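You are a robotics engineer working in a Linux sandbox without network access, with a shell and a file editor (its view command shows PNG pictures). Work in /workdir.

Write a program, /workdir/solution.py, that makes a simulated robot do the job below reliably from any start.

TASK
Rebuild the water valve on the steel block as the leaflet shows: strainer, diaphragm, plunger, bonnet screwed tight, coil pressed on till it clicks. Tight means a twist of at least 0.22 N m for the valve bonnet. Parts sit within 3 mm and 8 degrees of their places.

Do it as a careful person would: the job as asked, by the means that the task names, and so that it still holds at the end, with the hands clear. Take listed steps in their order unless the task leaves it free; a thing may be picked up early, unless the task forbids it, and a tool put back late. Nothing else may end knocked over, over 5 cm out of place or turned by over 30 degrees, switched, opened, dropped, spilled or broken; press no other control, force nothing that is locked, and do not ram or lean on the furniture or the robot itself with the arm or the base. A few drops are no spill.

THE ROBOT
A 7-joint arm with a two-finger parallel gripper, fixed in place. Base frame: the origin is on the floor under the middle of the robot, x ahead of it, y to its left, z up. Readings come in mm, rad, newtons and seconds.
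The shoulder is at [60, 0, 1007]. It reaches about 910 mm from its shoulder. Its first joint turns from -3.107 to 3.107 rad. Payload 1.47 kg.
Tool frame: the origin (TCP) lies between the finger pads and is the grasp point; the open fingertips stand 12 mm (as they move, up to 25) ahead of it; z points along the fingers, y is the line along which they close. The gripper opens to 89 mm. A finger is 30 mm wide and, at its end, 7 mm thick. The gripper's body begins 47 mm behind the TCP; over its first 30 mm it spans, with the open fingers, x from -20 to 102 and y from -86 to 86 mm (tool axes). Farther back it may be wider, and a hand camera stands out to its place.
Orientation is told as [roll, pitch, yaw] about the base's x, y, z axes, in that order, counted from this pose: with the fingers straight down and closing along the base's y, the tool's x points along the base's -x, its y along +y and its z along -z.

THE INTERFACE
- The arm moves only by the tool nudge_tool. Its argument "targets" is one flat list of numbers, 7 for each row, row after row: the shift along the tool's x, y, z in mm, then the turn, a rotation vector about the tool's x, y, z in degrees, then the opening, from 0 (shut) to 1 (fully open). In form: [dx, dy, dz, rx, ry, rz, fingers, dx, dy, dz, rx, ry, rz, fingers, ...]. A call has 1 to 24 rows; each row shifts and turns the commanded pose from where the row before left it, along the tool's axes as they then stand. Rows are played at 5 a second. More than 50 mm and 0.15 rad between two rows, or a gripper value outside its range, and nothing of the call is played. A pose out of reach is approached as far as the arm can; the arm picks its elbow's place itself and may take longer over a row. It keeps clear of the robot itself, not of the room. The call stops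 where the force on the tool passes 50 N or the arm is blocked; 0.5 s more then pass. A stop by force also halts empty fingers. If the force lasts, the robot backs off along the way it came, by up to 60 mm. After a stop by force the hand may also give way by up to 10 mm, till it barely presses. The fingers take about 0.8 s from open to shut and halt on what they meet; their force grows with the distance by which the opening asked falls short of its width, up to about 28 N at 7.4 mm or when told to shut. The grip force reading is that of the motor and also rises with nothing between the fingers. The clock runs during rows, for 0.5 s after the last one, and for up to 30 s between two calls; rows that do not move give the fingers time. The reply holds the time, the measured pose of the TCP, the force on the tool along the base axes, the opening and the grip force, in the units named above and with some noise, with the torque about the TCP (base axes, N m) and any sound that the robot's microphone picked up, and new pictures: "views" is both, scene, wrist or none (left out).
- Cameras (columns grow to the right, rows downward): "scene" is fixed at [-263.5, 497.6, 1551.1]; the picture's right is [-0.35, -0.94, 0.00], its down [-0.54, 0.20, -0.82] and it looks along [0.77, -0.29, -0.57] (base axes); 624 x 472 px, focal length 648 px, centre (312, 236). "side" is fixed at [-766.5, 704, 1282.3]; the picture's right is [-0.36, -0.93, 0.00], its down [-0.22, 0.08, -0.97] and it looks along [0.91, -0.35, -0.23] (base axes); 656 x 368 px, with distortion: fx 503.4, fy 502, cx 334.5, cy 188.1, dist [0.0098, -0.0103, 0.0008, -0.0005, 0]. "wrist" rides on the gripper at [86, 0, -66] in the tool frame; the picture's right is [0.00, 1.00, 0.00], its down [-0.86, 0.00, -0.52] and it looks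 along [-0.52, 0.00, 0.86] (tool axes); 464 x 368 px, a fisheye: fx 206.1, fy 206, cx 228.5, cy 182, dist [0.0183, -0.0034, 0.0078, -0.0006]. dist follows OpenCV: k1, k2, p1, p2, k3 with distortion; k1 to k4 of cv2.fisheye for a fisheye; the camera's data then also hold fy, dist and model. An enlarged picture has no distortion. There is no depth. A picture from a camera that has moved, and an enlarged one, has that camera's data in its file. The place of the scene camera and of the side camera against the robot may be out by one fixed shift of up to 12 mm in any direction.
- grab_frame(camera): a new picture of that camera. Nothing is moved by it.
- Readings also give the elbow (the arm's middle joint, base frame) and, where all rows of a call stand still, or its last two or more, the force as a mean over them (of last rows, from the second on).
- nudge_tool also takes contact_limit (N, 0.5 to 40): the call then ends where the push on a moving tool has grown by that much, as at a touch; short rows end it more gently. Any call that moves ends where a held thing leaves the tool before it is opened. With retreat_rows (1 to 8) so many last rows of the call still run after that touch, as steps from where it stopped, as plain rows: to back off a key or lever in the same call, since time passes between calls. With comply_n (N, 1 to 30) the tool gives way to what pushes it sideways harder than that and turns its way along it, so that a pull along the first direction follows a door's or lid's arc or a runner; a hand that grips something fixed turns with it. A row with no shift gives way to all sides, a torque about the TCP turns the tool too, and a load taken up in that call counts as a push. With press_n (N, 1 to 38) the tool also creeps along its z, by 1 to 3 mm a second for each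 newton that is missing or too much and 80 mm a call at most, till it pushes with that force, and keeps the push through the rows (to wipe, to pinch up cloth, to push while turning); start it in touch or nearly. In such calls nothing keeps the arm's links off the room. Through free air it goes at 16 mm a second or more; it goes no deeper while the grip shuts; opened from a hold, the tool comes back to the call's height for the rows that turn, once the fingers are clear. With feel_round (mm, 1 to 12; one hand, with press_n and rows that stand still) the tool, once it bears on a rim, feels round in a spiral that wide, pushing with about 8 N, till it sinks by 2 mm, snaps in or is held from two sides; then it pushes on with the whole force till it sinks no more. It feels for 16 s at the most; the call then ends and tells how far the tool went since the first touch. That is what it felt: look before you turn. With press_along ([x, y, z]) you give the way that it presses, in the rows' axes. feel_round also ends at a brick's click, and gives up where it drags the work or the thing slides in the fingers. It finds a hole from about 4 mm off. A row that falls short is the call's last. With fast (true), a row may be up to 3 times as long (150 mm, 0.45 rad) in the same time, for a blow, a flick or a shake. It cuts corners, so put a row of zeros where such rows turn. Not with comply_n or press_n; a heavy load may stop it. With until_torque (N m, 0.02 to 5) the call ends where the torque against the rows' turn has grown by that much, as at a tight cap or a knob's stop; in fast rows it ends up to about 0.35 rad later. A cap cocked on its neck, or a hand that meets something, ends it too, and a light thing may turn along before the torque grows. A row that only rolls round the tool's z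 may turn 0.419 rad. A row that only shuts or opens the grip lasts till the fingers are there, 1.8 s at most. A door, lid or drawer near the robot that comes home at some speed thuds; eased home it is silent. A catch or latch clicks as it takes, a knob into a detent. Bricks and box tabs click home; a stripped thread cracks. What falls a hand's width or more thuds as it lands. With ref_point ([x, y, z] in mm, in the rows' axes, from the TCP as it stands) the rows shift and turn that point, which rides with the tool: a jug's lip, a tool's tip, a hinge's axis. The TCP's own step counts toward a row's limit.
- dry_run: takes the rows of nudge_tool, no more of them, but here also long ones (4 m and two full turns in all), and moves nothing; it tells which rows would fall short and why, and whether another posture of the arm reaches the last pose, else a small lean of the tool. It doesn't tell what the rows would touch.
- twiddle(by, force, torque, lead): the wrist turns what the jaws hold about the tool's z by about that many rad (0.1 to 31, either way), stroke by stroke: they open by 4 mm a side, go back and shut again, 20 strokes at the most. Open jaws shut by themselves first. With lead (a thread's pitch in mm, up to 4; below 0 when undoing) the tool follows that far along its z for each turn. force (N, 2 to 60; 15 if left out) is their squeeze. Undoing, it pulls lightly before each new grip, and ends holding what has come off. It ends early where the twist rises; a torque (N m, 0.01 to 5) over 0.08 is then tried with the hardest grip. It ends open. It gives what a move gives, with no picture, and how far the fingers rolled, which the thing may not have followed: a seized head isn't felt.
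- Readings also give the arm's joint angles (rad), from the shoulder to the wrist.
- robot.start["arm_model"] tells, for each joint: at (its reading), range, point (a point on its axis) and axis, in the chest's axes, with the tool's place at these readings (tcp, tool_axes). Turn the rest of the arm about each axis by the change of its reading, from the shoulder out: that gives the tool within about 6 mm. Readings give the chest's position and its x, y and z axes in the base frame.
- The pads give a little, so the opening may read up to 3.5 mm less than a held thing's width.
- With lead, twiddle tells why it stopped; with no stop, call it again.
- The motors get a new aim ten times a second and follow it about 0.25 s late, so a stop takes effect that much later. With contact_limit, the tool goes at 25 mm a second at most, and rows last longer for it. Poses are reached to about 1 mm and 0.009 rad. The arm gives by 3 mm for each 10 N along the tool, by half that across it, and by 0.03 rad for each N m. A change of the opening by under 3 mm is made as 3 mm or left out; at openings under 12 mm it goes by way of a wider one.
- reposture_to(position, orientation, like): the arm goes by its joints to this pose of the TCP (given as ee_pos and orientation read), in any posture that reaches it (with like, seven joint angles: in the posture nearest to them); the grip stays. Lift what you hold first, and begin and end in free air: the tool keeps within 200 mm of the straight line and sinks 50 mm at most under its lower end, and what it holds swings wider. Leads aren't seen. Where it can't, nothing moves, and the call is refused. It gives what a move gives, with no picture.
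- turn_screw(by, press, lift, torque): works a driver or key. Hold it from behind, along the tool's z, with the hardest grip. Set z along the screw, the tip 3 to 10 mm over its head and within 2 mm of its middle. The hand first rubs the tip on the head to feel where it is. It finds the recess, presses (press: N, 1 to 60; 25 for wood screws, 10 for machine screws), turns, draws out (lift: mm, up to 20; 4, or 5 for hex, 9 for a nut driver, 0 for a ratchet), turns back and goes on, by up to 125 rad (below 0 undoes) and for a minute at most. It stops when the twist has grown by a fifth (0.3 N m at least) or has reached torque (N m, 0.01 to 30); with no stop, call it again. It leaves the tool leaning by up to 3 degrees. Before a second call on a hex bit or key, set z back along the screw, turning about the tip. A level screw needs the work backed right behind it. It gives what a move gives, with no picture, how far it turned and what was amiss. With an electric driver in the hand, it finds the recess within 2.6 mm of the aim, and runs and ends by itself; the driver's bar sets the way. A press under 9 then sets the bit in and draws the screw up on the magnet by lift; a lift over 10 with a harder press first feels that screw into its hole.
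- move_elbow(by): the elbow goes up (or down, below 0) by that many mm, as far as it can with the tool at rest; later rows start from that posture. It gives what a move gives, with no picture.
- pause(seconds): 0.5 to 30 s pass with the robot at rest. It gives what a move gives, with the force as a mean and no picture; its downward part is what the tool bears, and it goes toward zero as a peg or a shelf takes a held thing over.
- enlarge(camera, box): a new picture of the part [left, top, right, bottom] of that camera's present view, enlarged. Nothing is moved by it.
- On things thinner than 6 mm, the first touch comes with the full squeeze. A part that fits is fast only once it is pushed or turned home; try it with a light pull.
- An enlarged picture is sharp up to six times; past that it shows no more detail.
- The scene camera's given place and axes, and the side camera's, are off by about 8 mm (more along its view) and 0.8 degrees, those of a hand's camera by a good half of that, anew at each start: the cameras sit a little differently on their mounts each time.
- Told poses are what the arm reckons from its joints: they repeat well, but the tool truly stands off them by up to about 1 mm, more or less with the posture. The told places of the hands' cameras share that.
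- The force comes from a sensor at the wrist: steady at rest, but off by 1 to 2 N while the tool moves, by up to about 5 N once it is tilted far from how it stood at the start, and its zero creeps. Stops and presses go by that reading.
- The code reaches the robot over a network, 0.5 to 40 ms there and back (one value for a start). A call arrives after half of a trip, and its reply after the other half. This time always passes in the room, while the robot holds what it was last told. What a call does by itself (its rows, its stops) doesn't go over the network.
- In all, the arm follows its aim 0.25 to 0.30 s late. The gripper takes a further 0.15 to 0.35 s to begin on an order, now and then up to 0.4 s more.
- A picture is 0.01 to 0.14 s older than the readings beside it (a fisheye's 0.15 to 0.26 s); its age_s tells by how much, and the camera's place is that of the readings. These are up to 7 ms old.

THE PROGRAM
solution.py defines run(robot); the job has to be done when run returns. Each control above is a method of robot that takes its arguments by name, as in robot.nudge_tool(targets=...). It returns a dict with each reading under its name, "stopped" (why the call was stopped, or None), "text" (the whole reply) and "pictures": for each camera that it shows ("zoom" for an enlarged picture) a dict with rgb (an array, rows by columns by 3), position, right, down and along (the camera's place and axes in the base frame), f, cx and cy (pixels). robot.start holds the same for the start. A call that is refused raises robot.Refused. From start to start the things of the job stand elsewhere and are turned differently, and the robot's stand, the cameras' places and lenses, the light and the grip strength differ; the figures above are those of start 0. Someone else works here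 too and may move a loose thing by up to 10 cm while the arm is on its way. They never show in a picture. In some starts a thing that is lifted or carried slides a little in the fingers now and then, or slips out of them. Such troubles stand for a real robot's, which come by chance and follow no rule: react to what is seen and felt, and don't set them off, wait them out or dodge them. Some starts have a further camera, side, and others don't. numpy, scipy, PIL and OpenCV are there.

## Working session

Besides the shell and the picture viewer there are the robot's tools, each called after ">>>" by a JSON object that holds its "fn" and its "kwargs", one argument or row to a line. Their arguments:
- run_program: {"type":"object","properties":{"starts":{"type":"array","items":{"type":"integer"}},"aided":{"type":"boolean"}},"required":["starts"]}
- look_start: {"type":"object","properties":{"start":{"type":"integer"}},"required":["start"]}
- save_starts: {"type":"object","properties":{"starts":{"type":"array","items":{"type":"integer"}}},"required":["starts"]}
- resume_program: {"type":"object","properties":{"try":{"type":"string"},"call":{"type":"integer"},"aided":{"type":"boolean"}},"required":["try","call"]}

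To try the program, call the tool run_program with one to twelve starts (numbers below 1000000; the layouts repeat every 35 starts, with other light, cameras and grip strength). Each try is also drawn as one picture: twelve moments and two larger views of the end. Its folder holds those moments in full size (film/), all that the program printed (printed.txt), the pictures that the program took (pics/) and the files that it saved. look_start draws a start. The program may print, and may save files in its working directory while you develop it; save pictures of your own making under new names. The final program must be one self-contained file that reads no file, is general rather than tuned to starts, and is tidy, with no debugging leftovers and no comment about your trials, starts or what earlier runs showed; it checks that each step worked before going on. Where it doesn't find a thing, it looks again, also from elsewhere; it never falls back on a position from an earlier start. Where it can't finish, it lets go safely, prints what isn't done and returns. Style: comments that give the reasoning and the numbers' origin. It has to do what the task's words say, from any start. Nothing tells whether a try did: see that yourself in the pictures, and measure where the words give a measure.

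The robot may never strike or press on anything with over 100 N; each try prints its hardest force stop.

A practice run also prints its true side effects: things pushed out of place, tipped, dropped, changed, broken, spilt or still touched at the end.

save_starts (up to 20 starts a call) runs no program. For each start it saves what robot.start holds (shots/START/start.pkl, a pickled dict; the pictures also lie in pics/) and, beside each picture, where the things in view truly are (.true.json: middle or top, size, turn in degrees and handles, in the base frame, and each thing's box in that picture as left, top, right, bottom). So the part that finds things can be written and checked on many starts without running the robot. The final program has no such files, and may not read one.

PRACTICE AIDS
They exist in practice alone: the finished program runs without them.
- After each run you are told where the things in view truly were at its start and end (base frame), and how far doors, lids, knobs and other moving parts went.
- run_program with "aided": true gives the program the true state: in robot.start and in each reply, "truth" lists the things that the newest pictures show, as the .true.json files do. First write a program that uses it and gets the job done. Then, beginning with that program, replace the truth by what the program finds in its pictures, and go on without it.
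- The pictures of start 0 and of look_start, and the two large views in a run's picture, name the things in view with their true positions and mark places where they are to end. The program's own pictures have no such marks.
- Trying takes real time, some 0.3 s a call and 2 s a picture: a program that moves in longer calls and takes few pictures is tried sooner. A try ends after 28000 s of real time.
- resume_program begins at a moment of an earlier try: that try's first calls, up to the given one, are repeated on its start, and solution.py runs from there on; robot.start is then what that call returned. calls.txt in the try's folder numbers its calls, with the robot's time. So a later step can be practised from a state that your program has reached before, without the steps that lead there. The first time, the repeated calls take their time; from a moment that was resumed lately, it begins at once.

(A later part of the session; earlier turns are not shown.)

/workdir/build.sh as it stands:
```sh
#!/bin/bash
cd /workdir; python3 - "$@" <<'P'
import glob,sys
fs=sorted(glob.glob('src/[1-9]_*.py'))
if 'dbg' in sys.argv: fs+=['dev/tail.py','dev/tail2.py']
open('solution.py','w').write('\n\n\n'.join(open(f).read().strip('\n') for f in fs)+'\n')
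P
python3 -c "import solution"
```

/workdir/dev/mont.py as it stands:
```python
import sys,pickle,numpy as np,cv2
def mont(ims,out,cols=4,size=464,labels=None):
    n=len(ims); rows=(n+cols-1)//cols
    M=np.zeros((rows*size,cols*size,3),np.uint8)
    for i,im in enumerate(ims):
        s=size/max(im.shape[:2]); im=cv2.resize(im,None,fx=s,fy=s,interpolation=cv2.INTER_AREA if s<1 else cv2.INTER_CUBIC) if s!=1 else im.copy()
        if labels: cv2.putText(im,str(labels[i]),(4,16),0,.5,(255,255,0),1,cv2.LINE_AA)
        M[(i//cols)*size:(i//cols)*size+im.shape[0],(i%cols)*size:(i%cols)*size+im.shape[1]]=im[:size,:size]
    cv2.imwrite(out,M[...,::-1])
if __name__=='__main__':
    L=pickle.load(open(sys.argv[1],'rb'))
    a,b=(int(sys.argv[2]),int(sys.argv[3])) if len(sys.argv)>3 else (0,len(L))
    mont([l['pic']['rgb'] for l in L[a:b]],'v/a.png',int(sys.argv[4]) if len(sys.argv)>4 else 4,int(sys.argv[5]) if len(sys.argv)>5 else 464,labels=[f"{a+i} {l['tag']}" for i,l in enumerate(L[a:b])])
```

View /workdir/runs/069_start312/film.png

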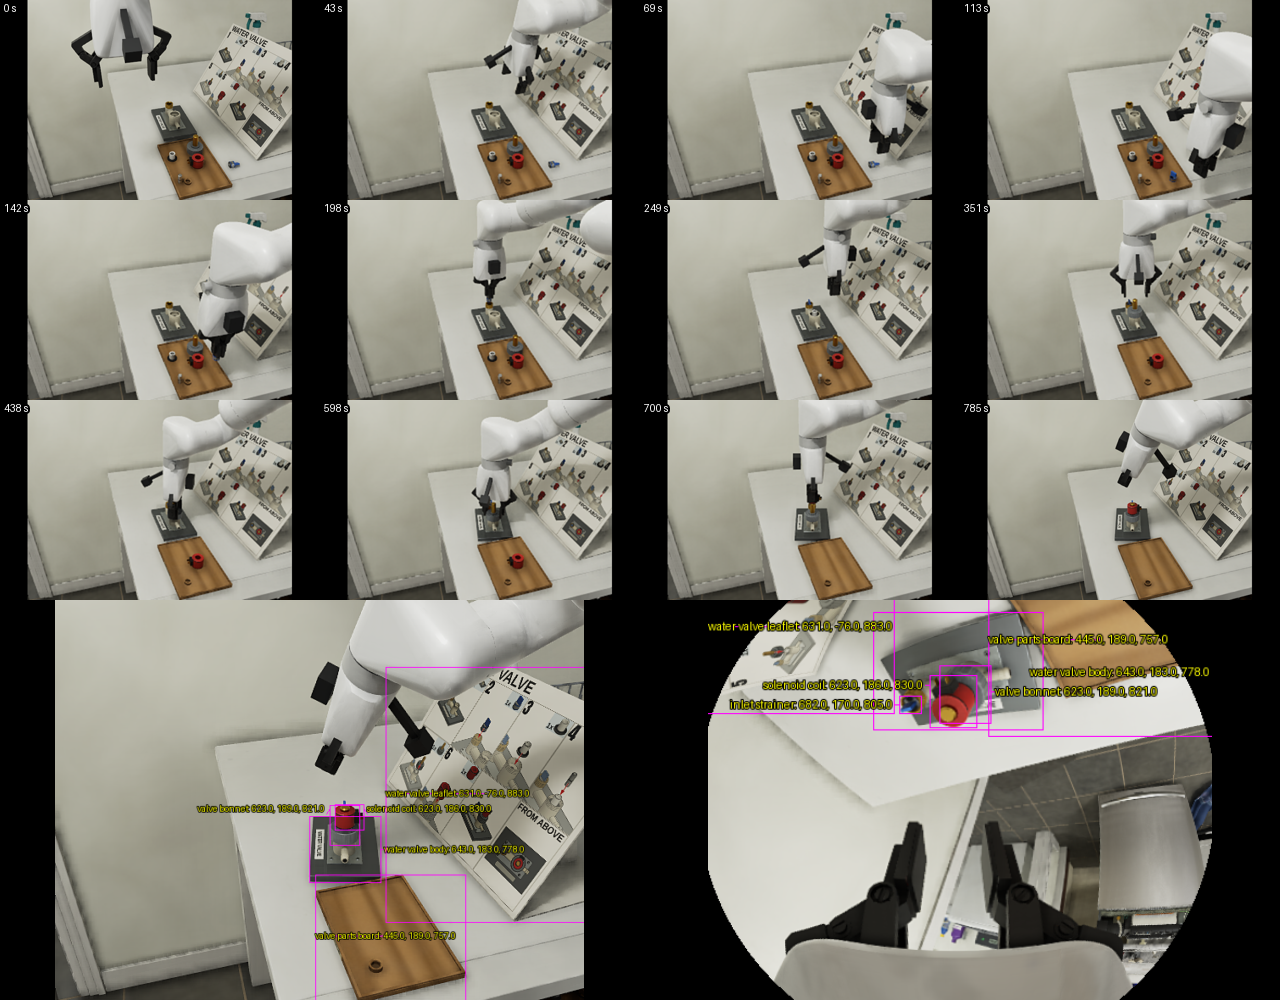

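>>> {"fn": "run_program", "kwargs": {
  "starts": [350,352,354,355,356,357,358,361,363,364,366,367]
}}

```text
start 350: the program ran to its end; ended at 653 s after 532 calls; force stops 0; side effects: none; picture: runs/070_start350/film.png
truly, at the start (base frame, mm): water valve body middle [711.0, 86.0, 778.0], turned 113.0 degrees; inlet strainer middle [557.0, 164.0, 771.0], turned 180.0 degrees; valve diaphragm middle [495.0, 164.0, 768.0], turned 180.0 degrees; valve plunger middle [495.0, 83.0, 772.0], turned 87.0 degrees; valve bonnet middle [540.0, 102.0, 786.0], turned 180.0 degrees; solenoid coil middle [441.0, 113.0, 772.0], turned -58.0 degrees; valve parts board middle [495.0, 130.0, 757.0], turned 180.0 degrees; water valve leaflet middle [664.0, -127.0, 883.0], turned 180.0 degrees
truly, at the end (base frame, mm): water valve body middle [709.0, 85.0, 778.0], turned 113.0 degrees; inlet strainer middle [726.0, 47.0, 805.0], turned 113.0 degrees; valve diaphragm middle [702.0, 104.0, 804.0], turned 174.0 degrees; valve plunger middle [701.0, 104.0, 821.0], turned 78.0 degrees; valve bonnet middle [702.0, 104.0, 821.0], turned 67.0 degrees; solenoid coil middle [699.0, 102.0, 830.0], turned 114.0 degrees; water valve leaflet middle [664.0, -127.0, 883.0], turned 180.0 degrees; valve parts board middle [495.0, 130.0, 757.0], turned -180.0 degrees; carrot top middle [497.0, -318.0, 762.0], turned -150.0 degrees; lemon peel middle [535.0, -340.0, 763.0], turned 90.0 degrees; scrap saucer middle [510.0, -340.0, 760.0], turned 0.0 degrees; celery stub middle [498.0, -360.0, 762.0], turned -30.0 degrees
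truly, parts that move: spray bottle trigger turns from 0 (shut) to 20 (open) degrees: -0 at the start, -0 to -0 on the way, -0 at the end
fit the coil: the coil is not where it was
fit the coil: the move was stopped (stopped in row 6: the held thing left the tool; the commanded pose is now the measured one)
The valve is rebuilt.

start 352: the program ran to its end; ended at 601 s after 483 calls; force stops 0; side effects: none; picture: runs/070_start352/film.png
truly, at the start (base frame, mm): water valve body middle [614.0, 325.0, 778.0], turned 103.0 degrees; inlet strainer middle [540.0, -11.0, 763.0], turned -176.0 degrees; valve diaphragm middle [611.0, 79.0, 768.0], turned -92.0 degrees; valve plunger middle [610.0, 19.0, 772.0], turned -92.0 degrees; valve bonnet middle [674.0, 122.0, 786.0], turned -92.0 degrees; solenoid coil middle [646.0, 5.0, 772.0], turned 5.0 degrees; valve parts board middle [645.0, 78.0, 757.0], turned -92.0 degrees
truly, at the end (base frame, mm): water valve body middle [613.0, 324.0, 778.0], turned 102.0 degrees; inlet strainer middle [622.0, 282.0, 805.0], turned 102.0 degrees; valve diaphragm middle [609.0, 343.0, 804.0], turned -108.0 degrees; valve plunger middle [610.0, 344.0, 821.0], turned -93.0 degrees; valve bonnet middle [609.0, 343.0, 821.0], turned 173.0 degrees; solenoid coil middle [606.0, 343.0, 830.0], turned 103.0 degrees; water valve leaflet middle [875.0, 277.0, 883.0], turned -87.0 degrees; valve parts board middle [645.0, 78.0, 757.0], turned -92.0 degrees
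truly, parts that move: pizza box left lid wing turns from 90 (shut) to 0 (open) degrees: 0 at the start, 0 to 0 on the way, 0 at the end; pizza box lid flap turns from 90 (shut) to 0 (open) degrees: 0 at the start, 0 to 0 on the way, 0 at the end; pizza box lid turns from 90 (shut) to 0 (open) degrees: 0 at the start, 0 to 0 on the way, 0 at the end
fit the diaphragm: the diaphragm is not where it was
The valve is rebuilt.

start 354: the program ran to its end; ended at 561 s after 443 calls; force stops 0; side effects: none; picture: runs/070_start354/film.png
truly, at the start (base frame, mm): water valve body middle [678.0, 272.0, 778.0], turned -163.0 degrees; inlet strainer middle [509.0, 339.0, 771.0], turned 176.0 degrees; valve diaphragm middle [447.0, 344.0, 768.0], turned 176.0 degrees; valve plunger middle [361.0, 272.0, 772.0], turned -85.0 degrees; valve bonnet middle [487.0, 279.0, 786.0], turned 176.0 degrees; solenoid coil middle [402.0, 285.0, 772.0], turned 176.0 degrees; valve parts board middle [444.0, 310.0, 757.0], turned 176.0 degrees
truly, at the end (base frame, mm): water valve body middle [677.0, 272.0, 778.0], turned -164.0 degrees; inlet strainer middle [717.0, 284.0, 805.0], turned -163.0 degrees; valve diaphragm middle [657.0, 266.0, 804.0], turned 165.0 degrees; valve plunger middle [658.0, 266.0, 821.0], turned -92.0 degrees; valve bonnet middle [657.0, 266.0, 821.0], turned 85.0 degrees; solenoid coil middle [658.0, 263.0, 830.0], turned -164.0 degrees; valve parts board middle [444.0, 310.0, 757.0], turned 176.0 degrees; water valve leaflet middle [717.0, 40.0, 883.0], turned 170.0 degrees
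truly, parts that move: pizza box left lid wing turns from 90 (shut) to 0 (open) degrees: 0 at the start, 0 to 0 on the way, 0 at the end; pizza box lid flap turns from 90 (shut) to 0 (open) degrees: 0 at the start, 0 to 0 on the way, 0 at the end; pizza box lid turns from 90 (shut) to 0 (open) degrees: 0 at the start, 0 to 0 on the way, 0 at the end
fit the diaphragm: the diaphragm does not sit right
The valve is rebuilt.

start 355: the program ran to its end; ended at 636 s after 449 calls; force stops 0; side effects: none; picture: runs/070_start355/film.png
truly, at the start (base frame, mm): water valve body middle [702.0, 293.0, 778.0], turned 120.0 degrees; inlet strainer middle [392.0, 199.0, 763.0], turned 149.0 degrees; valve diaphragm middle [495.0, 314.0, 768.0], turned -180.0 degrees; valve plunger middle [404.0, 269.0, 772.0], turned 156.0 degrees; valve bonnet middle [510.0, 245.0, 781.0], turned 98.0 degrees; solenoid coil middle [455.0, 251.0, 772.0], turned -180.0 degrees; valve parts board middle [495.0, 280.0, 757.0], turned -180.0 degrees; water valve leaflet middle [746.0, 44.0, 883.0], turned 178.0 degrees; carrot top middle [497.0, -168.0, 762.0], turned -150.0 degrees; scrap saucer middle [510.0, -190.0, 760.0], turned 0.0 degrees; lemon peel middle [535.0, -190.0, 763.0], turned 90.0 degrees; celery stub middle [498.0, -210.0, 762.0], turned -30.0 degrees
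truly, at the end (base frame, mm): water valve body middle [697.0, 292.0, 778.0], turned 111.0 degrees; inlet strainer middle [713.0, 253.0, 805.0], turned 111.0 degrees; valve diaphragm middle [690.0, 311.0, 804.0], turned 170.0 degrees; valve plunger middle [691.0, 312.0, 820.0], turned 145.0 degrees; valve bonnet middle [690.0, 311.0, 821.0], turned 154.0 degrees; solenoid coil middle [688.0, 310.0, 830.0], turned 112.0 degrees; water valve leaflet middle [746.0, 44.0, 883.0], turned 178.0 degrees; valve parts board middle [494.0, 280.0, 757.0], turned -180.0 degrees; dish sponge middle [783.0, -166.0, 766.0]; dirty plate middle [765.0, 170.0, 516.0], turned 40.0 degrees; carrot top middle [497.0, -168.0, 762.0], turned -150.0 degrees; lemon peel middle [535.0, -190.0, 763.0], turned 90.0 degrees; scrap saucer middle [510.0, -190.0, 760.0], turned 0.0 degrees
truly, parts that move: pizza box lid flap turns from 90 (shut) to 0 (open) degrees: 0 at the start, 0 to 0 on the way, 0 at the end; pizza box left lid wing turns from 90 (shut) to 0 (open) degrees: 0 at the start, 0 to 0 on the way, 0 at the end; pizza box lid turns from 90 (shut) to 0 (open) degrees: 0 at the start, 0 to 0 on the way, 0 at the end
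fit the bonnet: the bonnet is not where it was
The valve is rebuilt.

start 356: the program ran to its end; ended at 1337 s after 921 calls; force stops 0; side effects: none; picture: runs/070_start356/film.png
truly, at the start (base frame, mm): water valve body middle [712.0, 124.0, 778.0], turned 167.0 degrees; inlet strainer middle [556.0, 160.0, 771.0], turned 179.0 degrees; valve diaphragm middle [502.0, 177.0, 768.0], turned -105.0 degrees; valve plunger middle [434.0, 163.0, 772.0], turned 179.0 degrees; valve bonnet middle [532.0, 112.0, 781.0], turned 57.0 degrees; solenoid coil middle [436.0, 96.0, 772.0], turned -55.0 degrees; water valve leaflet middle [710.0, -85.0, 883.0], turned -174.0 degrees; valve parts board middle [493.0, 128.0, 757.0], turned 179.0 degrees; carrot top middle [497.0, -318.0, 762.0], turned -150.0 degrees; scrap saucer middle [510.0, -340.0, 760.0], turned 0.0 degrees; lemon peel middle [535.0, -340.0, 763.0], turned 90.0 degrees; celery stub middle [498.0, -360.0, 762.0], turned -30.0 degrees
truly, at the end (base frame, mm): water valve body middle [711.0, 124.0, 778.0], turned 166.0 degrees; inlet strainer middle [752.0, 113.0, 805.0], turned 165.0 degrees; valve diaphragm middle [692.0, 128.0, 804.0], turned -73.0 degrees; valve plunger middle [692.0, 128.0, 821.0], turned 169.0 degrees; valve bonnet middle [692.0, 128.0, 822.0], turned 28.0 degrees; solenoid coil middle [499.0, 125.0, 772.0], turned 151.0 degrees; valve parts board middle [493.0, 128.0, 757.0], turned 179.0 degrees; water valve leaflet middle [710.0, -85.0, 883.0], turned -174.0 degrees; carrot top middle [497.0, -318.0, 762.0], turned -150.0 degrees
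fit the strainer: the strainer is not as it was in the fingers
fit the strainer: the strainer is not as it was in the fingers
fit the strainer: the strainer is not as it was in the fingers
fit the strainer: the strainer is not as it was in the fingers
fit the strainer: the strainer is not as it was in the fingers
fit the strainer: the strainer is not as it was in the fingers
fit the strainer: the move was stopped (stopped in row 5: the held thing left the tool; the commanded pose is now the measured one)
fit the diaphragm: the diaphragm is not as it was in the fingers
fit the diaphragm: the diaphragm is not as it was in the fingers
fit the coil: the move was stopped (stopped in row 17: the held thing left the tool; the commanded pose is now the measured one)
fit the coil: the coil is not as it was in the fingers
fit the coil: the coil does not rest as it seemed to
fit the coil: the move was stopped (stopped in row 5: the held thing left the tool; the commanded pose is now the measured one)
fit the coil: the coil does not rest as it seemed to
fit the coil: the coil is not as it was in the fingers
fit the coil: the coil does not rest as it seemed to
fit the coil: the coil is not as it was in the fingers
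fit the coil: the coil is not as it was in the fingers
fit the coil: the coil is not as it was in the fingers
Stopped: 10 attempts to fit the coil failed. Not done: fit the coil, press the coil home, check the result, take the hand away.

start 357: the program ran to its end; ended at 655 s after 571 calls; force stops 0; side effects: none; picture: runs/070_start357/film.png
truly, at the start (base frame, mm): water valve body middle [673.0, 251.0, 778.0], turned -48.0 degrees; inlet strainer middle [504.0, 243.0, 771.0], turned 179.0 degrees; valve diaphragm middle [425.0, 179.0, 768.0], turned -32.0 degrees; valve plunger middle [475.0, 240.0, 772.0], turned -38.0 degrees; valve bonnet middle [486.0, 181.0, 786.0], turned 179.0 degrees; solenoid coil middle [368.0, 207.0, 772.0], turned 106.0 degrees; valve parts board middle [441.0, 209.0, 757.0], turned 179.0 degrees; water valve leaflet middle [638.0, -6.0, 883.0], turned 171.0 degrees
truly, at the end (base frame, mm): water valve body middle [664.0, 255.0, 778.0], turned -61.0 degrees; inlet strainer middle [644.0, 292.0, 805.0], turned 119.0 degrees; valve diaphragm middle [674.0, 237.0, 803.0], turned -52.0 degrees; valve plunger middle [674.0, 237.0, 820.0], turned -61.0 degrees; valve bonnet middle [674.0, 237.0, 821.0], turned 15.0 degrees; solenoid coil middle [676.0, 239.0, 830.0], turned -61.0 degrees; water valve leaflet middle [638.0, -6.0, 883.0], turned 171.0 degrees; valve parts board middle [441.0, 209.0, 757.0], turned 179.0 degrees; dirty plate middle [722.0, 102.0, 516.0], turned 39.0 degrees; carrot top middle [447.0, -218.0, 762.0], turned -150.0 degrees
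truly, parts that move: pizza box left lid wing turns from 90 (shut) to 0 (open) degrees: 0 at the start, 0 to 0 on the way, 0 at the end; pizza box lid flap turns from 90 (shut) to 0 (open) degrees: 0 at the start, 0 to 0 on the way, 0 at the end; pizza box lid turns from 90 (shut) to 0 (open) degrees: 0 at the start, 0 to 0 on the way, 0 at the end
The valve is rebuilt.

start 358: the program ran to its end; ended at 577 s after 448 calls; force stops 0; side effects: none; picture: runs/070_start358/film.png
truly, at the start (base frame, mm): water valve body middle [672.0, 249.0, 778.0], turned 61.0 degrees; inlet strainer middle [498.0, 306.0, 771.0], turned -166.0 degrees; valve diaphragm middle [438.0, 291.0, 768.0], turned -166.0 degrees; valve plunger middle [379.0, 221.0, 772.0], turned 143.0 degrees; valve bonnet middle [496.0, 242.0, 786.0], turned -166.0 degrees; solenoid coil middle [419.0, 237.0, 772.0], turned 0.0 degrees; valve parts board middle [446.0, 258.0, 757.0], turned -166.0 degrees
truly, at the end (base frame, mm): water valve body middle [668.0, 250.0, 778.0], turned 50.0 degrees; inlet strainer middle [641.0, 217.0, 805.0], turned -130.0 degrees; valve diaphragm middle [681.0, 265.0, 803.0], turned -179.0 degrees; valve plunger middle [681.0, 266.0, 820.0], turned 133.0 degrees; valve bonnet middle [681.0, 265.0, 821.0], turned 10.0 degrees; solenoid coil middle [679.0, 267.0, 830.0], turned 50.0 degrees; water valve leaflet middle [648.0, -2.0, 883.0], turned -175.0 degrees; valve parts board middle [446.0, 258.0, 757.0], turned -166.0 degrees
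truly, parts that move: pizza box lid flap turns from 90 (shut) to 0 (open) degrees: 0 at the start, 0 to 0 on the way, 0 at the end; pizza box left lid wing turns from 90 (shut) to 0 (open) degrees: 0 at the start, 0 to 0 on the way, 0 at the end
The valve is rebuilt.

start 361: the program ran to its end; ended at 579 s after 461 calls; force stops 0; side effects: none; picture: runs/070_start361/film.png
truly, at the start (base frame, mm): water valve body middle [674.0, 230.0, 778.0], turned 85.0 degrees; inlet strainer middle [557.0, 214.0, 771.0], turned 180.0 degrees; valve diaphragm middle [484.0, 184.0, 768.0], turned -135.0 degrees; valve plunger middle [490.0, 234.0, 772.0], turned 26.0 degrees; valve bonnet middle [540.0, 152.0, 786.0], turned 180.0 degrees; solenoid coil middle [416.0, 140.0, 772.0], turned -15.0 degrees
truly, at the end (base frame, mm): water valve body middle [673.0, 230.0, 778.0], turned 85.0 degrees; inlet strainer middle [669.0, 189.0, 805.0], turned -94.0 degrees; valve diaphragm middle [675.0, 250.0, 804.0], turned -130.0 degrees; valve plunger middle [675.0, 250.0, 821.0], turned 38.0 degrees; valve bonnet middle [675.0, 250.0, 821.0], turned 86.0 degrees; solenoid coil middle [672.0, 250.0, 830.0], turned 85.0 degrees; valve parts board middle [495.0, 180.0, 757.0], turned 180.0 degrees; water valve leaflet middle [750.0, -76.0, 883.0], turned -178.0 degrees; dirty plate middle [765.0, 70.0, 516.0], turned 40.0 degrees; dish sponge middle [762.0, -256.0, 766.0]
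truly, parts that move: pizza box left lid wing turns from 90 (shut) to 0 (open) degrees: 0 at the start, 0 to 0 on the way, 0 at the end; pizza box lid flap turns from 90 (shut) to 0 (open) degrees: 0 at the start, 0 to 0 on the way, 0 at the end
fit the plunger: the move was stopped (stopped in row 4: the held thing left the tool; the commanded pose is now the measured one)
fit the plunger: the move was stopped (stopped in row 4: the held thing left the tool; the commanded pose is now the measured one)
The valve is rebuilt.

start 363: the program ran to its end; ended at 729 s after 512 calls; force stops 0; side effects: none; picture: runs/070_start363/film.png
truly, at the start (base frame, mm): water valve body middle [654.0, 301.0, 778.0], turned 117.0 degrees; inlet strainer middle [443.0, 379.0, 759.0], turned -163.0 degrees; valve diaphragm middle [441.0, 303.0, 768.0], turned 178.0 degrees; valve plunger middle [352.0, 251.0, 772.0], turned 52.0 degrees; valve bonnet middle [483.0, 239.0, 786.0], turned 178.0 degrees; solenoid coil middle [398.0, 241.0, 772.0], turned 178.0 degrees; carrot top middle [447.0, -168.0, 762.0], turned -150.0 degrees; lemon peel middle [485.0, -190.0, 763.0], turned 90.0 degrees; scrap saucer middle [460.0, -190.0, 760.0], turned 0.0 degrees; celery stub middle [448.0, -210.0, 762.0], turned -30.0 degrees; water valve leaflet middle [651.0, 72.0, 883.0], turned -178.0 degrees; dish sponge middle [683.0, -165.0, 766.0]; dirty mug middle [630.0, -375.0, 813.0], turned 40.0 degrees
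truly, at the end (base frame, mm): water valve body middle [652.0, 300.0, 778.0], turned 113.0 degrees; inlet strainer middle [669.0, 262.0, 805.0], turned 113.0 degrees; valve diaphragm middle [645.0, 318.0, 804.0], turned 169.0 degrees; valve plunger middle [644.0, 319.0, 821.0], turned 43.0 degrees; valve bonnet middle [645.0, 319.0, 821.0], turned 58.0 degrees; solenoid coil middle [642.0, 317.0, 830.0], turned 113.0 degrees; water valve leaflet middle [651.0, 72.0, 883.0], turned -178.0 degrees; valve parts board middle [439.0, 269.0, 757.0], turned 178.0 degrees; dish sponge middle [683.0, -165.0, 766.0]; carrot top middle [447.0, -168.0, 762.0], turned -150.0 degrees; lemon peel middle [485.0, -190.0, 763.0], turned 90.0 degrees
truly, parts that move: pizza box left lid wing turns from 90 (shut) to 0 (open) degrees: 0 at the start, 0 to 0 on the way, 0 at the end; pizza box lid flap turns from 90 (shut) to 0 (open) degrees: 0 at the start, 0 to 0 on the way, 0 at the end; pizza box lid turns from 90 (shut) to 0 (open) degrees: 0 at the start, 0 to 0 on the way, 0 at the end
fit the strainer: the strainer is not where it was
fit the strainer: the move was stopped (stopped in row 4: the held thing left the tool; the commanded pose is now the measured one)
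fit the strainer: the move was stopped (stopped in row 4: the held thing left the tool; the commanded pose is now the measured one)
fit the coil: the move was stopped (stopped in row 12: the held thing left the tool; the commanded pose is now the measured one)
fit the coil: the move was stopped (stopped in row 4: the held thing left the tool; the commanded pose is now the measured one)
The valve is rebuilt.

start 364: the program ran to its end; ended at 636 s after 549 calls; force stops 0; side effects: none; picture: runs/070_start364/film.png
truly, at the start (base frame, mm): water valve body middle [634.0, 327.0, 778.0], turned 101.0 degrees; inlet strainer middle [501.0, 329.0, 771.0], turned -73.0 degrees; valve diaphragm middle [435.0, 312.0, 768.0], turned 168.0 degrees; valve plunger middle [355.0, 300.0, 772.0], turned -123.0 degrees; valve bonnet middle [490.0, 252.0, 786.0], turned -180.0 degrees; solenoid coil middle [405.0, 251.0, 772.0], turned -180.0 degrees; valve parts board middle [445.0, 280.0, 757.0], turned -180.0 degrees
truly, at the end (base frame, mm): water valve body middle [629.0, 324.0, 778.0], turned 88.0 degrees; inlet strainer middle [627.0, 281.0, 805.0], turned -92.0 degrees; valve diaphragm middle [629.0, 344.0, 803.0], turned 158.0 degrees; valve plunger middle [629.0, 344.0, 820.0], turned -137.0 degrees; valve bonnet middle [629.0, 344.0, 821.0], turned 28.0 degrees; solenoid coil middle [626.0, 344.0, 830.0], turned 88.0 degrees; water valve leaflet middle [647.0, 59.0, 883.0], turned -173.0 degrees; valve parts board middle [445.0, 280.0, 757.0], turned -180.0 degrees; dish sponge middle [671.0, -182.0, 766.0]
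truly, parts that move: pizza box left lid wing turns from 90 (shut) to 0 (open) degrees: 0 at the start, 0 to 0 on the way, 0 at the end; pizza box lid flap turns from 90 (shut) to 0 (open) degrees: 0 at the start, 0 to 0 on the way, 0 at the end
fit the strainer: the strainer is not where it was
The valve is rebuilt.

start 366: the program ran to its end; ended at 541 s after 404 calls; force stops 0; side effects: none; picture: runs/070_start366/film.png
truly, at the start (base frame, mm): water valve body middle [650.0, 173.0, 778.0], turned 77.0 degrees; inlet strainer middle [445.0, 259.0, 763.0], turned 1.0 degrees; valve diaphragm middle [432.0, 212.0, 768.0], turned 180.0 degrees; valve plunger middle [395.0, 231.0, 772.0], turned 45.0 degrees; valve bonnet middle [477.0, 150.0, 786.0], turned 180.0 degrees; solenoid coil middle [354.0, 139.0, 772.0], turned 126.0 degrees; valve parts board middle [432.0, 178.0, 757.0], turned 180.0 degrees; water valve leaflet middle [662.0, -60.0, 883.0], turned 175.0 degrees
truly, at the end (base frame, mm): water valve body middle [643.0, 178.0, 778.0], turned 61.0 degrees; inlet strainer middle [622.0, 141.0, 805.0], turned 61.0 degrees; valve diaphragm middle [653.0, 195.0, 804.0], turned 163.0 degrees; valve plunger middle [653.0, 195.0, 821.0], turned 27.0 degrees; valve bonnet middle [653.0, 195.0, 821.0], turned 53.0 degrees; solenoid coil middle [650.0, 197.0, 830.0], turned 61.0 degrees; water valve leaflet middle [662.0, -60.0, 883.0], turned 175.0 degrees; valve parts board middle [432.0, 178.0, 757.0], turned 180.0 degrees; dirty plate middle [715.0, 70.0, 516.0], turned 40.0 degrees; carrot top middle [447.0, -268.0, 762.0], turned -150.0 degrees; lemon peel middle [485.0, -290.0, 763.0], turned 90.0 degrees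; scrap saucer middle [460.0, -290.0, 760.0], turned 0.0 degrees
The valve is rebuilt.

start 367: the program ran to its end; ended at 528 s after 392 calls; force stops 0; side effects: none; picture: runs/070_start367/film.png
truly, at the start (base frame, mm): water valve body middle [624.0, 241.0, 778.0], turned -125.0 degrees; inlet strainer middle [457.0, 314.0, 771.0], turned -180.0 degrees; valve diaphragm middle [395.0, 314.0, 768.0], turned -180.0 degrees; valve plunger middle [310.0, 335.0, 772.0], turned 180.0 degrees; valve bonnet middle [440.0, 252.0, 786.0], turned -180.0 degrees; solenoid coil middle [355.0, 251.0, 772.0], turned -180.0 degrees; valve parts board middle [395.0, 280.0, 757.0], turned -180.0 degrees
truly, at the end (base frame, mm): water valve body middle [622.0, 242.0, 778.0], turned -129.0 degrees; inlet strainer middle [648.0, 275.0, 805.0], turned -129.0 degrees; valve diaphragm middle [609.0, 227.0, 804.0], turned 173.0 degrees; valve plunger middle [610.0, 227.0, 821.0], turned 170.0 degrees; valve bonnet middle [609.0, 227.0, 821.0], turned 90.0 degrees; solenoid coil middle [611.0, 225.0, 830.0], turned -129.0 degrees; water valve leaflet middle [650.0, 14.0, 883.0], turned -179.0 degrees; valve parts board middle [395.0, 280.0, 757.0], turned -180.0 degrees; dish sponge middle [661.0, -180.0, 766.0]
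truly, parts that move: pizza box lid flap turns from 90 (shut) to 0 (open) degrees: 0 at the start, 0 to 0 on the way, 0 at the end
The valve is rebuilt.
```

```bash
cd /workdir; ls runs/070_start356/pics | wc -l; ls runs/070_start356/pics | head -8; cat dev/pm.py; cd dev; python3 pm.py 070_start356 24 71 8
```

```text
620
000_scene.json
000_scene.png
000_side.json
000_side.png
000_wrist.json
000_wrist.png
012_wrist.json
012_wrist.png
import cv2,sys,glob,os
from mont import mont
fs=sorted(glob.glob(f'/workdir/runs/{sys.argv[1]}/pics/*_zoom.png'))[int(sys.argv[2]):int(sys.argv[3])]
c=int(sys.argv[4]) if len(sys.argv)>4 else 6
mont([cv2.imread(f)[...,::-1] for f in fs],sys.argv[5] if len(sys.argv)>5 else '/workdir/v/a.png',c,1500//c,labels=[f'{int(sys.argv[2])+i}:'+os.path.basename(f)[:3] for i,f in enumerate(fs)])
```

View /workdir/v/a.png

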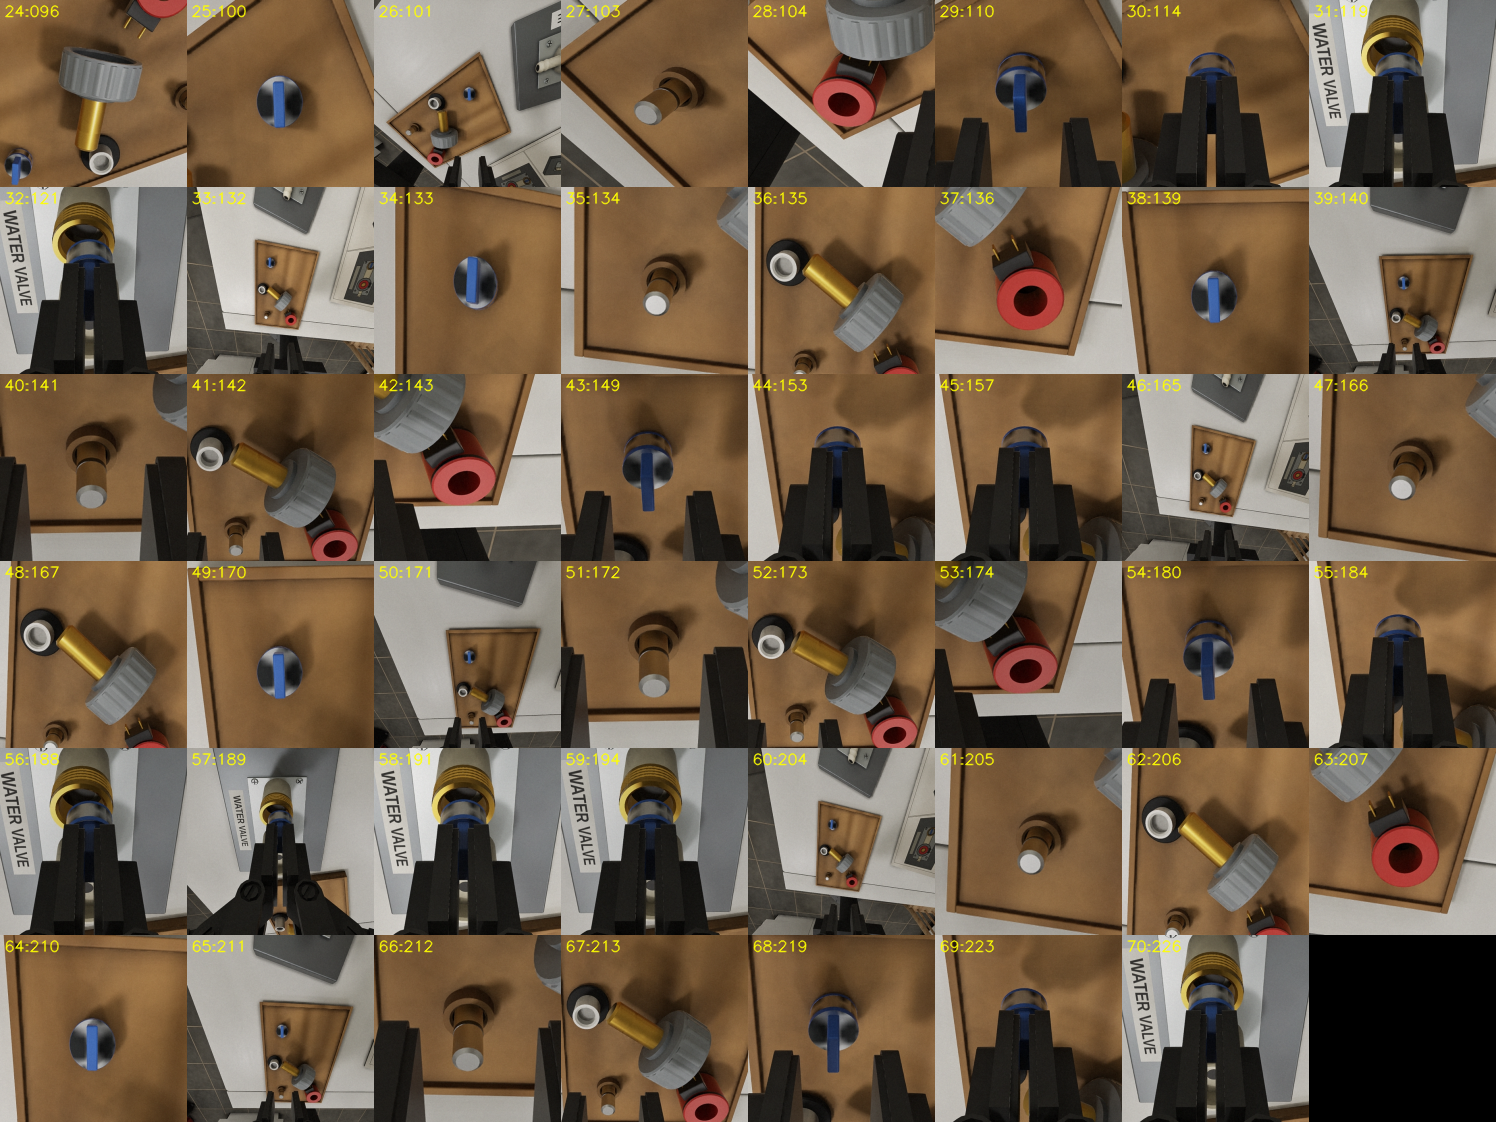

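```bash
cd /workdir; ./build.sh dbg; head -c 0 /dev/null; sed -n '40,80p' runs/070_start356/calls.txt | tr '\n' ';'
```

```text
40 62.6 s enlarge;41 63.6 s enlarge;42 64.0 s enlarge;43 73.1 s enlarge;44 73.8 s enlarge;45 75.9 s nudge_tool;46 77.9 s nudge_tool;47 78.9 s move_elbow;48 80.1 s nudge_tool;49 80.1 s enlarge;50 80.4 s enlarge;51 80.5 s enlarge;52 80.7 s enlarge;53 84.4 s nudge_tool;54 85.6 s nudge_tool;55 87.2 s nudge_tool;56 88.3 s nudge_tool;57 88.3 s enlarge;58 90.9 s nudge_tool;59 92.3 s nudge_tool;60 93.8 s nudge_tool;61 93.8 s enlarge;62 95.8 s nudge_tool;63 97.0 s nudge_tool;64 97.0 s enlarge;65 99.9 s nudge_tool;66 105.2 s nudge_tool;67 109.0 s nudge_tool;68 110.2 s nudge_tool;69 111.3 s nudge_tool;70 114.8 s nudge_tool;71 116.1 s nudge_tool;72 118.1 s nudge_tool;73 119.3 s nudge_tool;74 121.0 s nudge_tool;75 121.0 s enlarge;76 121.1 s enlarge;77 121.5 s enlarge;78 121.7 s enlarge;79 131.2 s enlarge;80 132.5 s nudge_tool;
```

>>> {"fn": "run_program", "kwargs": {
  "starts": [356,330],
  "aided": true
}}

```text
start 356: the program ran to its end; ended at 1068 s after 807 calls; force stops 0; side effects: none; picture: runs/071_start356/film.png
truly, at the start (base frame, mm): water valve body middle [712.0, 124.0, 778.0], turned 167.0 degrees; inlet strainer middle [556.0, 160.0, 771.0], turned 179.0 degrees; valve diaphragm middle [502.0, 177.0, 768.0], turned -105.0 degrees; valve plunger middle [434.0, 163.0, 772.0], turned 179.0 degrees; valve bonnet middle [532.0, 112.0, 781.0], turned 57.0 degrees; solenoid coil middle [436.0, 96.0, 772.0], turned -55.0 degrees; water valve leaflet middle [710.0, -85.0, 883.0], turned -174.0 degrees; valve parts board middle [493.0, 128.0, 757.0], turned 179.0 degrees; carrot top middle [497.0, -318.0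, 762.0], turned -150.0 degrees; scrap saucer middle [510.0, -340.0, 760.0], turned 0.0 degrees; lemon peel middle [535.0, -340.0, 763.0], turned 90.0 degrees; celery stub middle [498.0, -360.0, 762.0], turned -30.0 degrees
truly, at the end (base frame, mm): water valve body middle [710.0, 121.0, 778.0], turned 165.0 degrees; inlet strainer middle [750.0, 110.0, 805.0], turned -15.0 degrees; valve diaphragm middle [691.0, 126.0, 804.0], turned -62.0 degrees; valve plunger middle [691.0, 126.0, 821.0], turned 180.0 degrees; valve bonnet middle [691.0, 126.0, 821.0], turned 38.0 degrees; solenoid coil middle [690.0, 123.0, 830.0], turned 165.0 degrees; water valve leaflet middle [710.0, -85.0, 883.0], turned -174.0 degrees; valve parts board middle [494.0, 128.0, 757.0], turned 179.0 degrees; carrot top middle [497.0, -318.0, 762.0], turned -150.0 degrees; lemon peel middle [535.0, -340.0, 763.0], turned 90.0 degrees; scrap saucer middle [510.0, -340.0, 760.0], turned 0.0 degrees; celery stub middle [498.0, -360.0, 762.0], turned -30.0 degrees
fit the strainer: the strainer does not rest as it seemed to
fit the strainer: the strainer does not rest as it seemed to
MOVED [151] bonnet [532.0, 112.0, 781.0] -> [489.0, 140.0, 781.0] t90 tcp [561.9, 157.5, 818.2]
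fit the strainer: the strainer does not sit right
fit the strainer: the hand met something on its way down
fit the strainer: the move was stopped (stopped in row 3: the held thing left the tool; the commanded pose is now the measured one)
fit the strainer: the strainer is not as it was in the fingers
fit the diaphragm: the diaphragm is not as it was in the fingers
MOVED [394] bonnet [487.0, 139.0, 782.0] -> [490.0, 142.0, 778.0] t101 tcp [505.7, 179.5, 796.9]
MOVED [434] bonnet [492.0, 144.0, 776.0] -> [489.0, 138.0, 781.0] t90 tcp [505.3, 180.1, 813.6]
fit the diaphragm: the diaphragm is not as it was in the fingers
fit the bonnet: the bonnet is not as it was in the fingers
fit the bonnet: the bonnet is not as it was in the fingers
fit the coil: the move was stopped (stopped in row 7: the held thing left the tool; the commanded pose is now the measured one)
press the coil home: the move was stopped (stopped in row 2: the held thing left the tool; the commanded pose is now the measured one)
The valve is rebuilt.
real 1009.1022777557373 robot 1067.6

start 330: the program ran to its end; ended at 614 s after 476 calls; force stops 0; side effects: none; picture: runs/071_start330/film.png
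truly, at the start (base frame, mm): water valve body middle [629.0, 255.0, 778.0], turned 65.0 degrees; inlet strainer middle [466.0, 352.0, 771.0], turned -72.0 degrees; valve diaphragm middle [396.0, 331.0, 768.0], turned -74.0 degrees; valve plunger middle [335.0, 260.0, 772.0], turned -63.0 degrees; valve bonnet middle [457.0, 275.0, 781.0], turned -9.0 degrees; solenoid coil middle [342.0, 305.0, 772.0], turned -157.0 degrees; water valve leaflet middle [619.0, 32.0, 883.0], turned -179.0 degrees; valve parts board middle [413.0, 316.0, 757.0], turned -166.0 degrees; carrot top middle [397.0, -168.0, 762.0], turned -150.0 degrees; scrap saucer middle [410.0, -190.0, 760.0], turned 0.0 degrees; lemon peel middle [435.0, -190.0, 763.0], turned 90.0 degrees; celery stub middle [398.0, -210.0, 762.0], turned -30.0 degrees
truly, at the end (base frame, mm): water valve body middle [625.0, 254.0, 778.0], turned 57.0 degrees; inlet strainer middle [602.0, 219.0, 805.0], turned -123.0 degrees; valve diaphragm middle [636.0, 271.0, 804.0], turned -74.0 degrees; valve plunger middle [636.0, 271.0, 821.0], turned -68.0 degrees; valve bonnet middle [636.0, 271.0, 821.0], turned 90.0 degrees; solenoid coil middle [633.0, 272.0, 830.0], turned 57.0 degrees; water valve leaflet middle [619.0, 32.0, 883.0], turned -179.0 degrees; valve parts board middle [413.0, 316.0, 757.0], turned -166.0 degrees; spray bottle trigger middle [900.0, -153.0, 975.0], turned to -0.0 degrees (shut 0.0, open 20.0); carrot top middle [397.0, -168.0, 762.0], turned -150.0 degrees; lemon peel middle [435.0, -190.0, 763.0], turned 90.0 degrees; lower dishwasher rack middle [785.0, 50.0, 541.0], turned -90.0 degrees; scrap saucer middle [410.0, -190.0, 760.0], turned 0.0 degrees; spray bottle middle [900.0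, -190.0, 885.0], turned -90.0 degrees
truly, parts that move: spray bottle trigger turns from 0 (shut) to 20 (open) degrees: -0 at the start, -0 to -0 on the way, -0 at the end; pizza box left lid wing turns from 90 (shut) to 0 (open) degrees: 0 at the start, 0 to 0 on the way, 0 at the end; pizza box lid turns from 90 (shut) to 0 (open) degrees: 0 at the start, 0 to 0 on the way, 0 at the end; pizza box lid flap turns from 90 (shut) to 0 (open) degrees: 0 at the start, 0 to 0 on the way, 0 at the end
The valve is rebuilt.
real 603.2718951702118 robot 614.4
```

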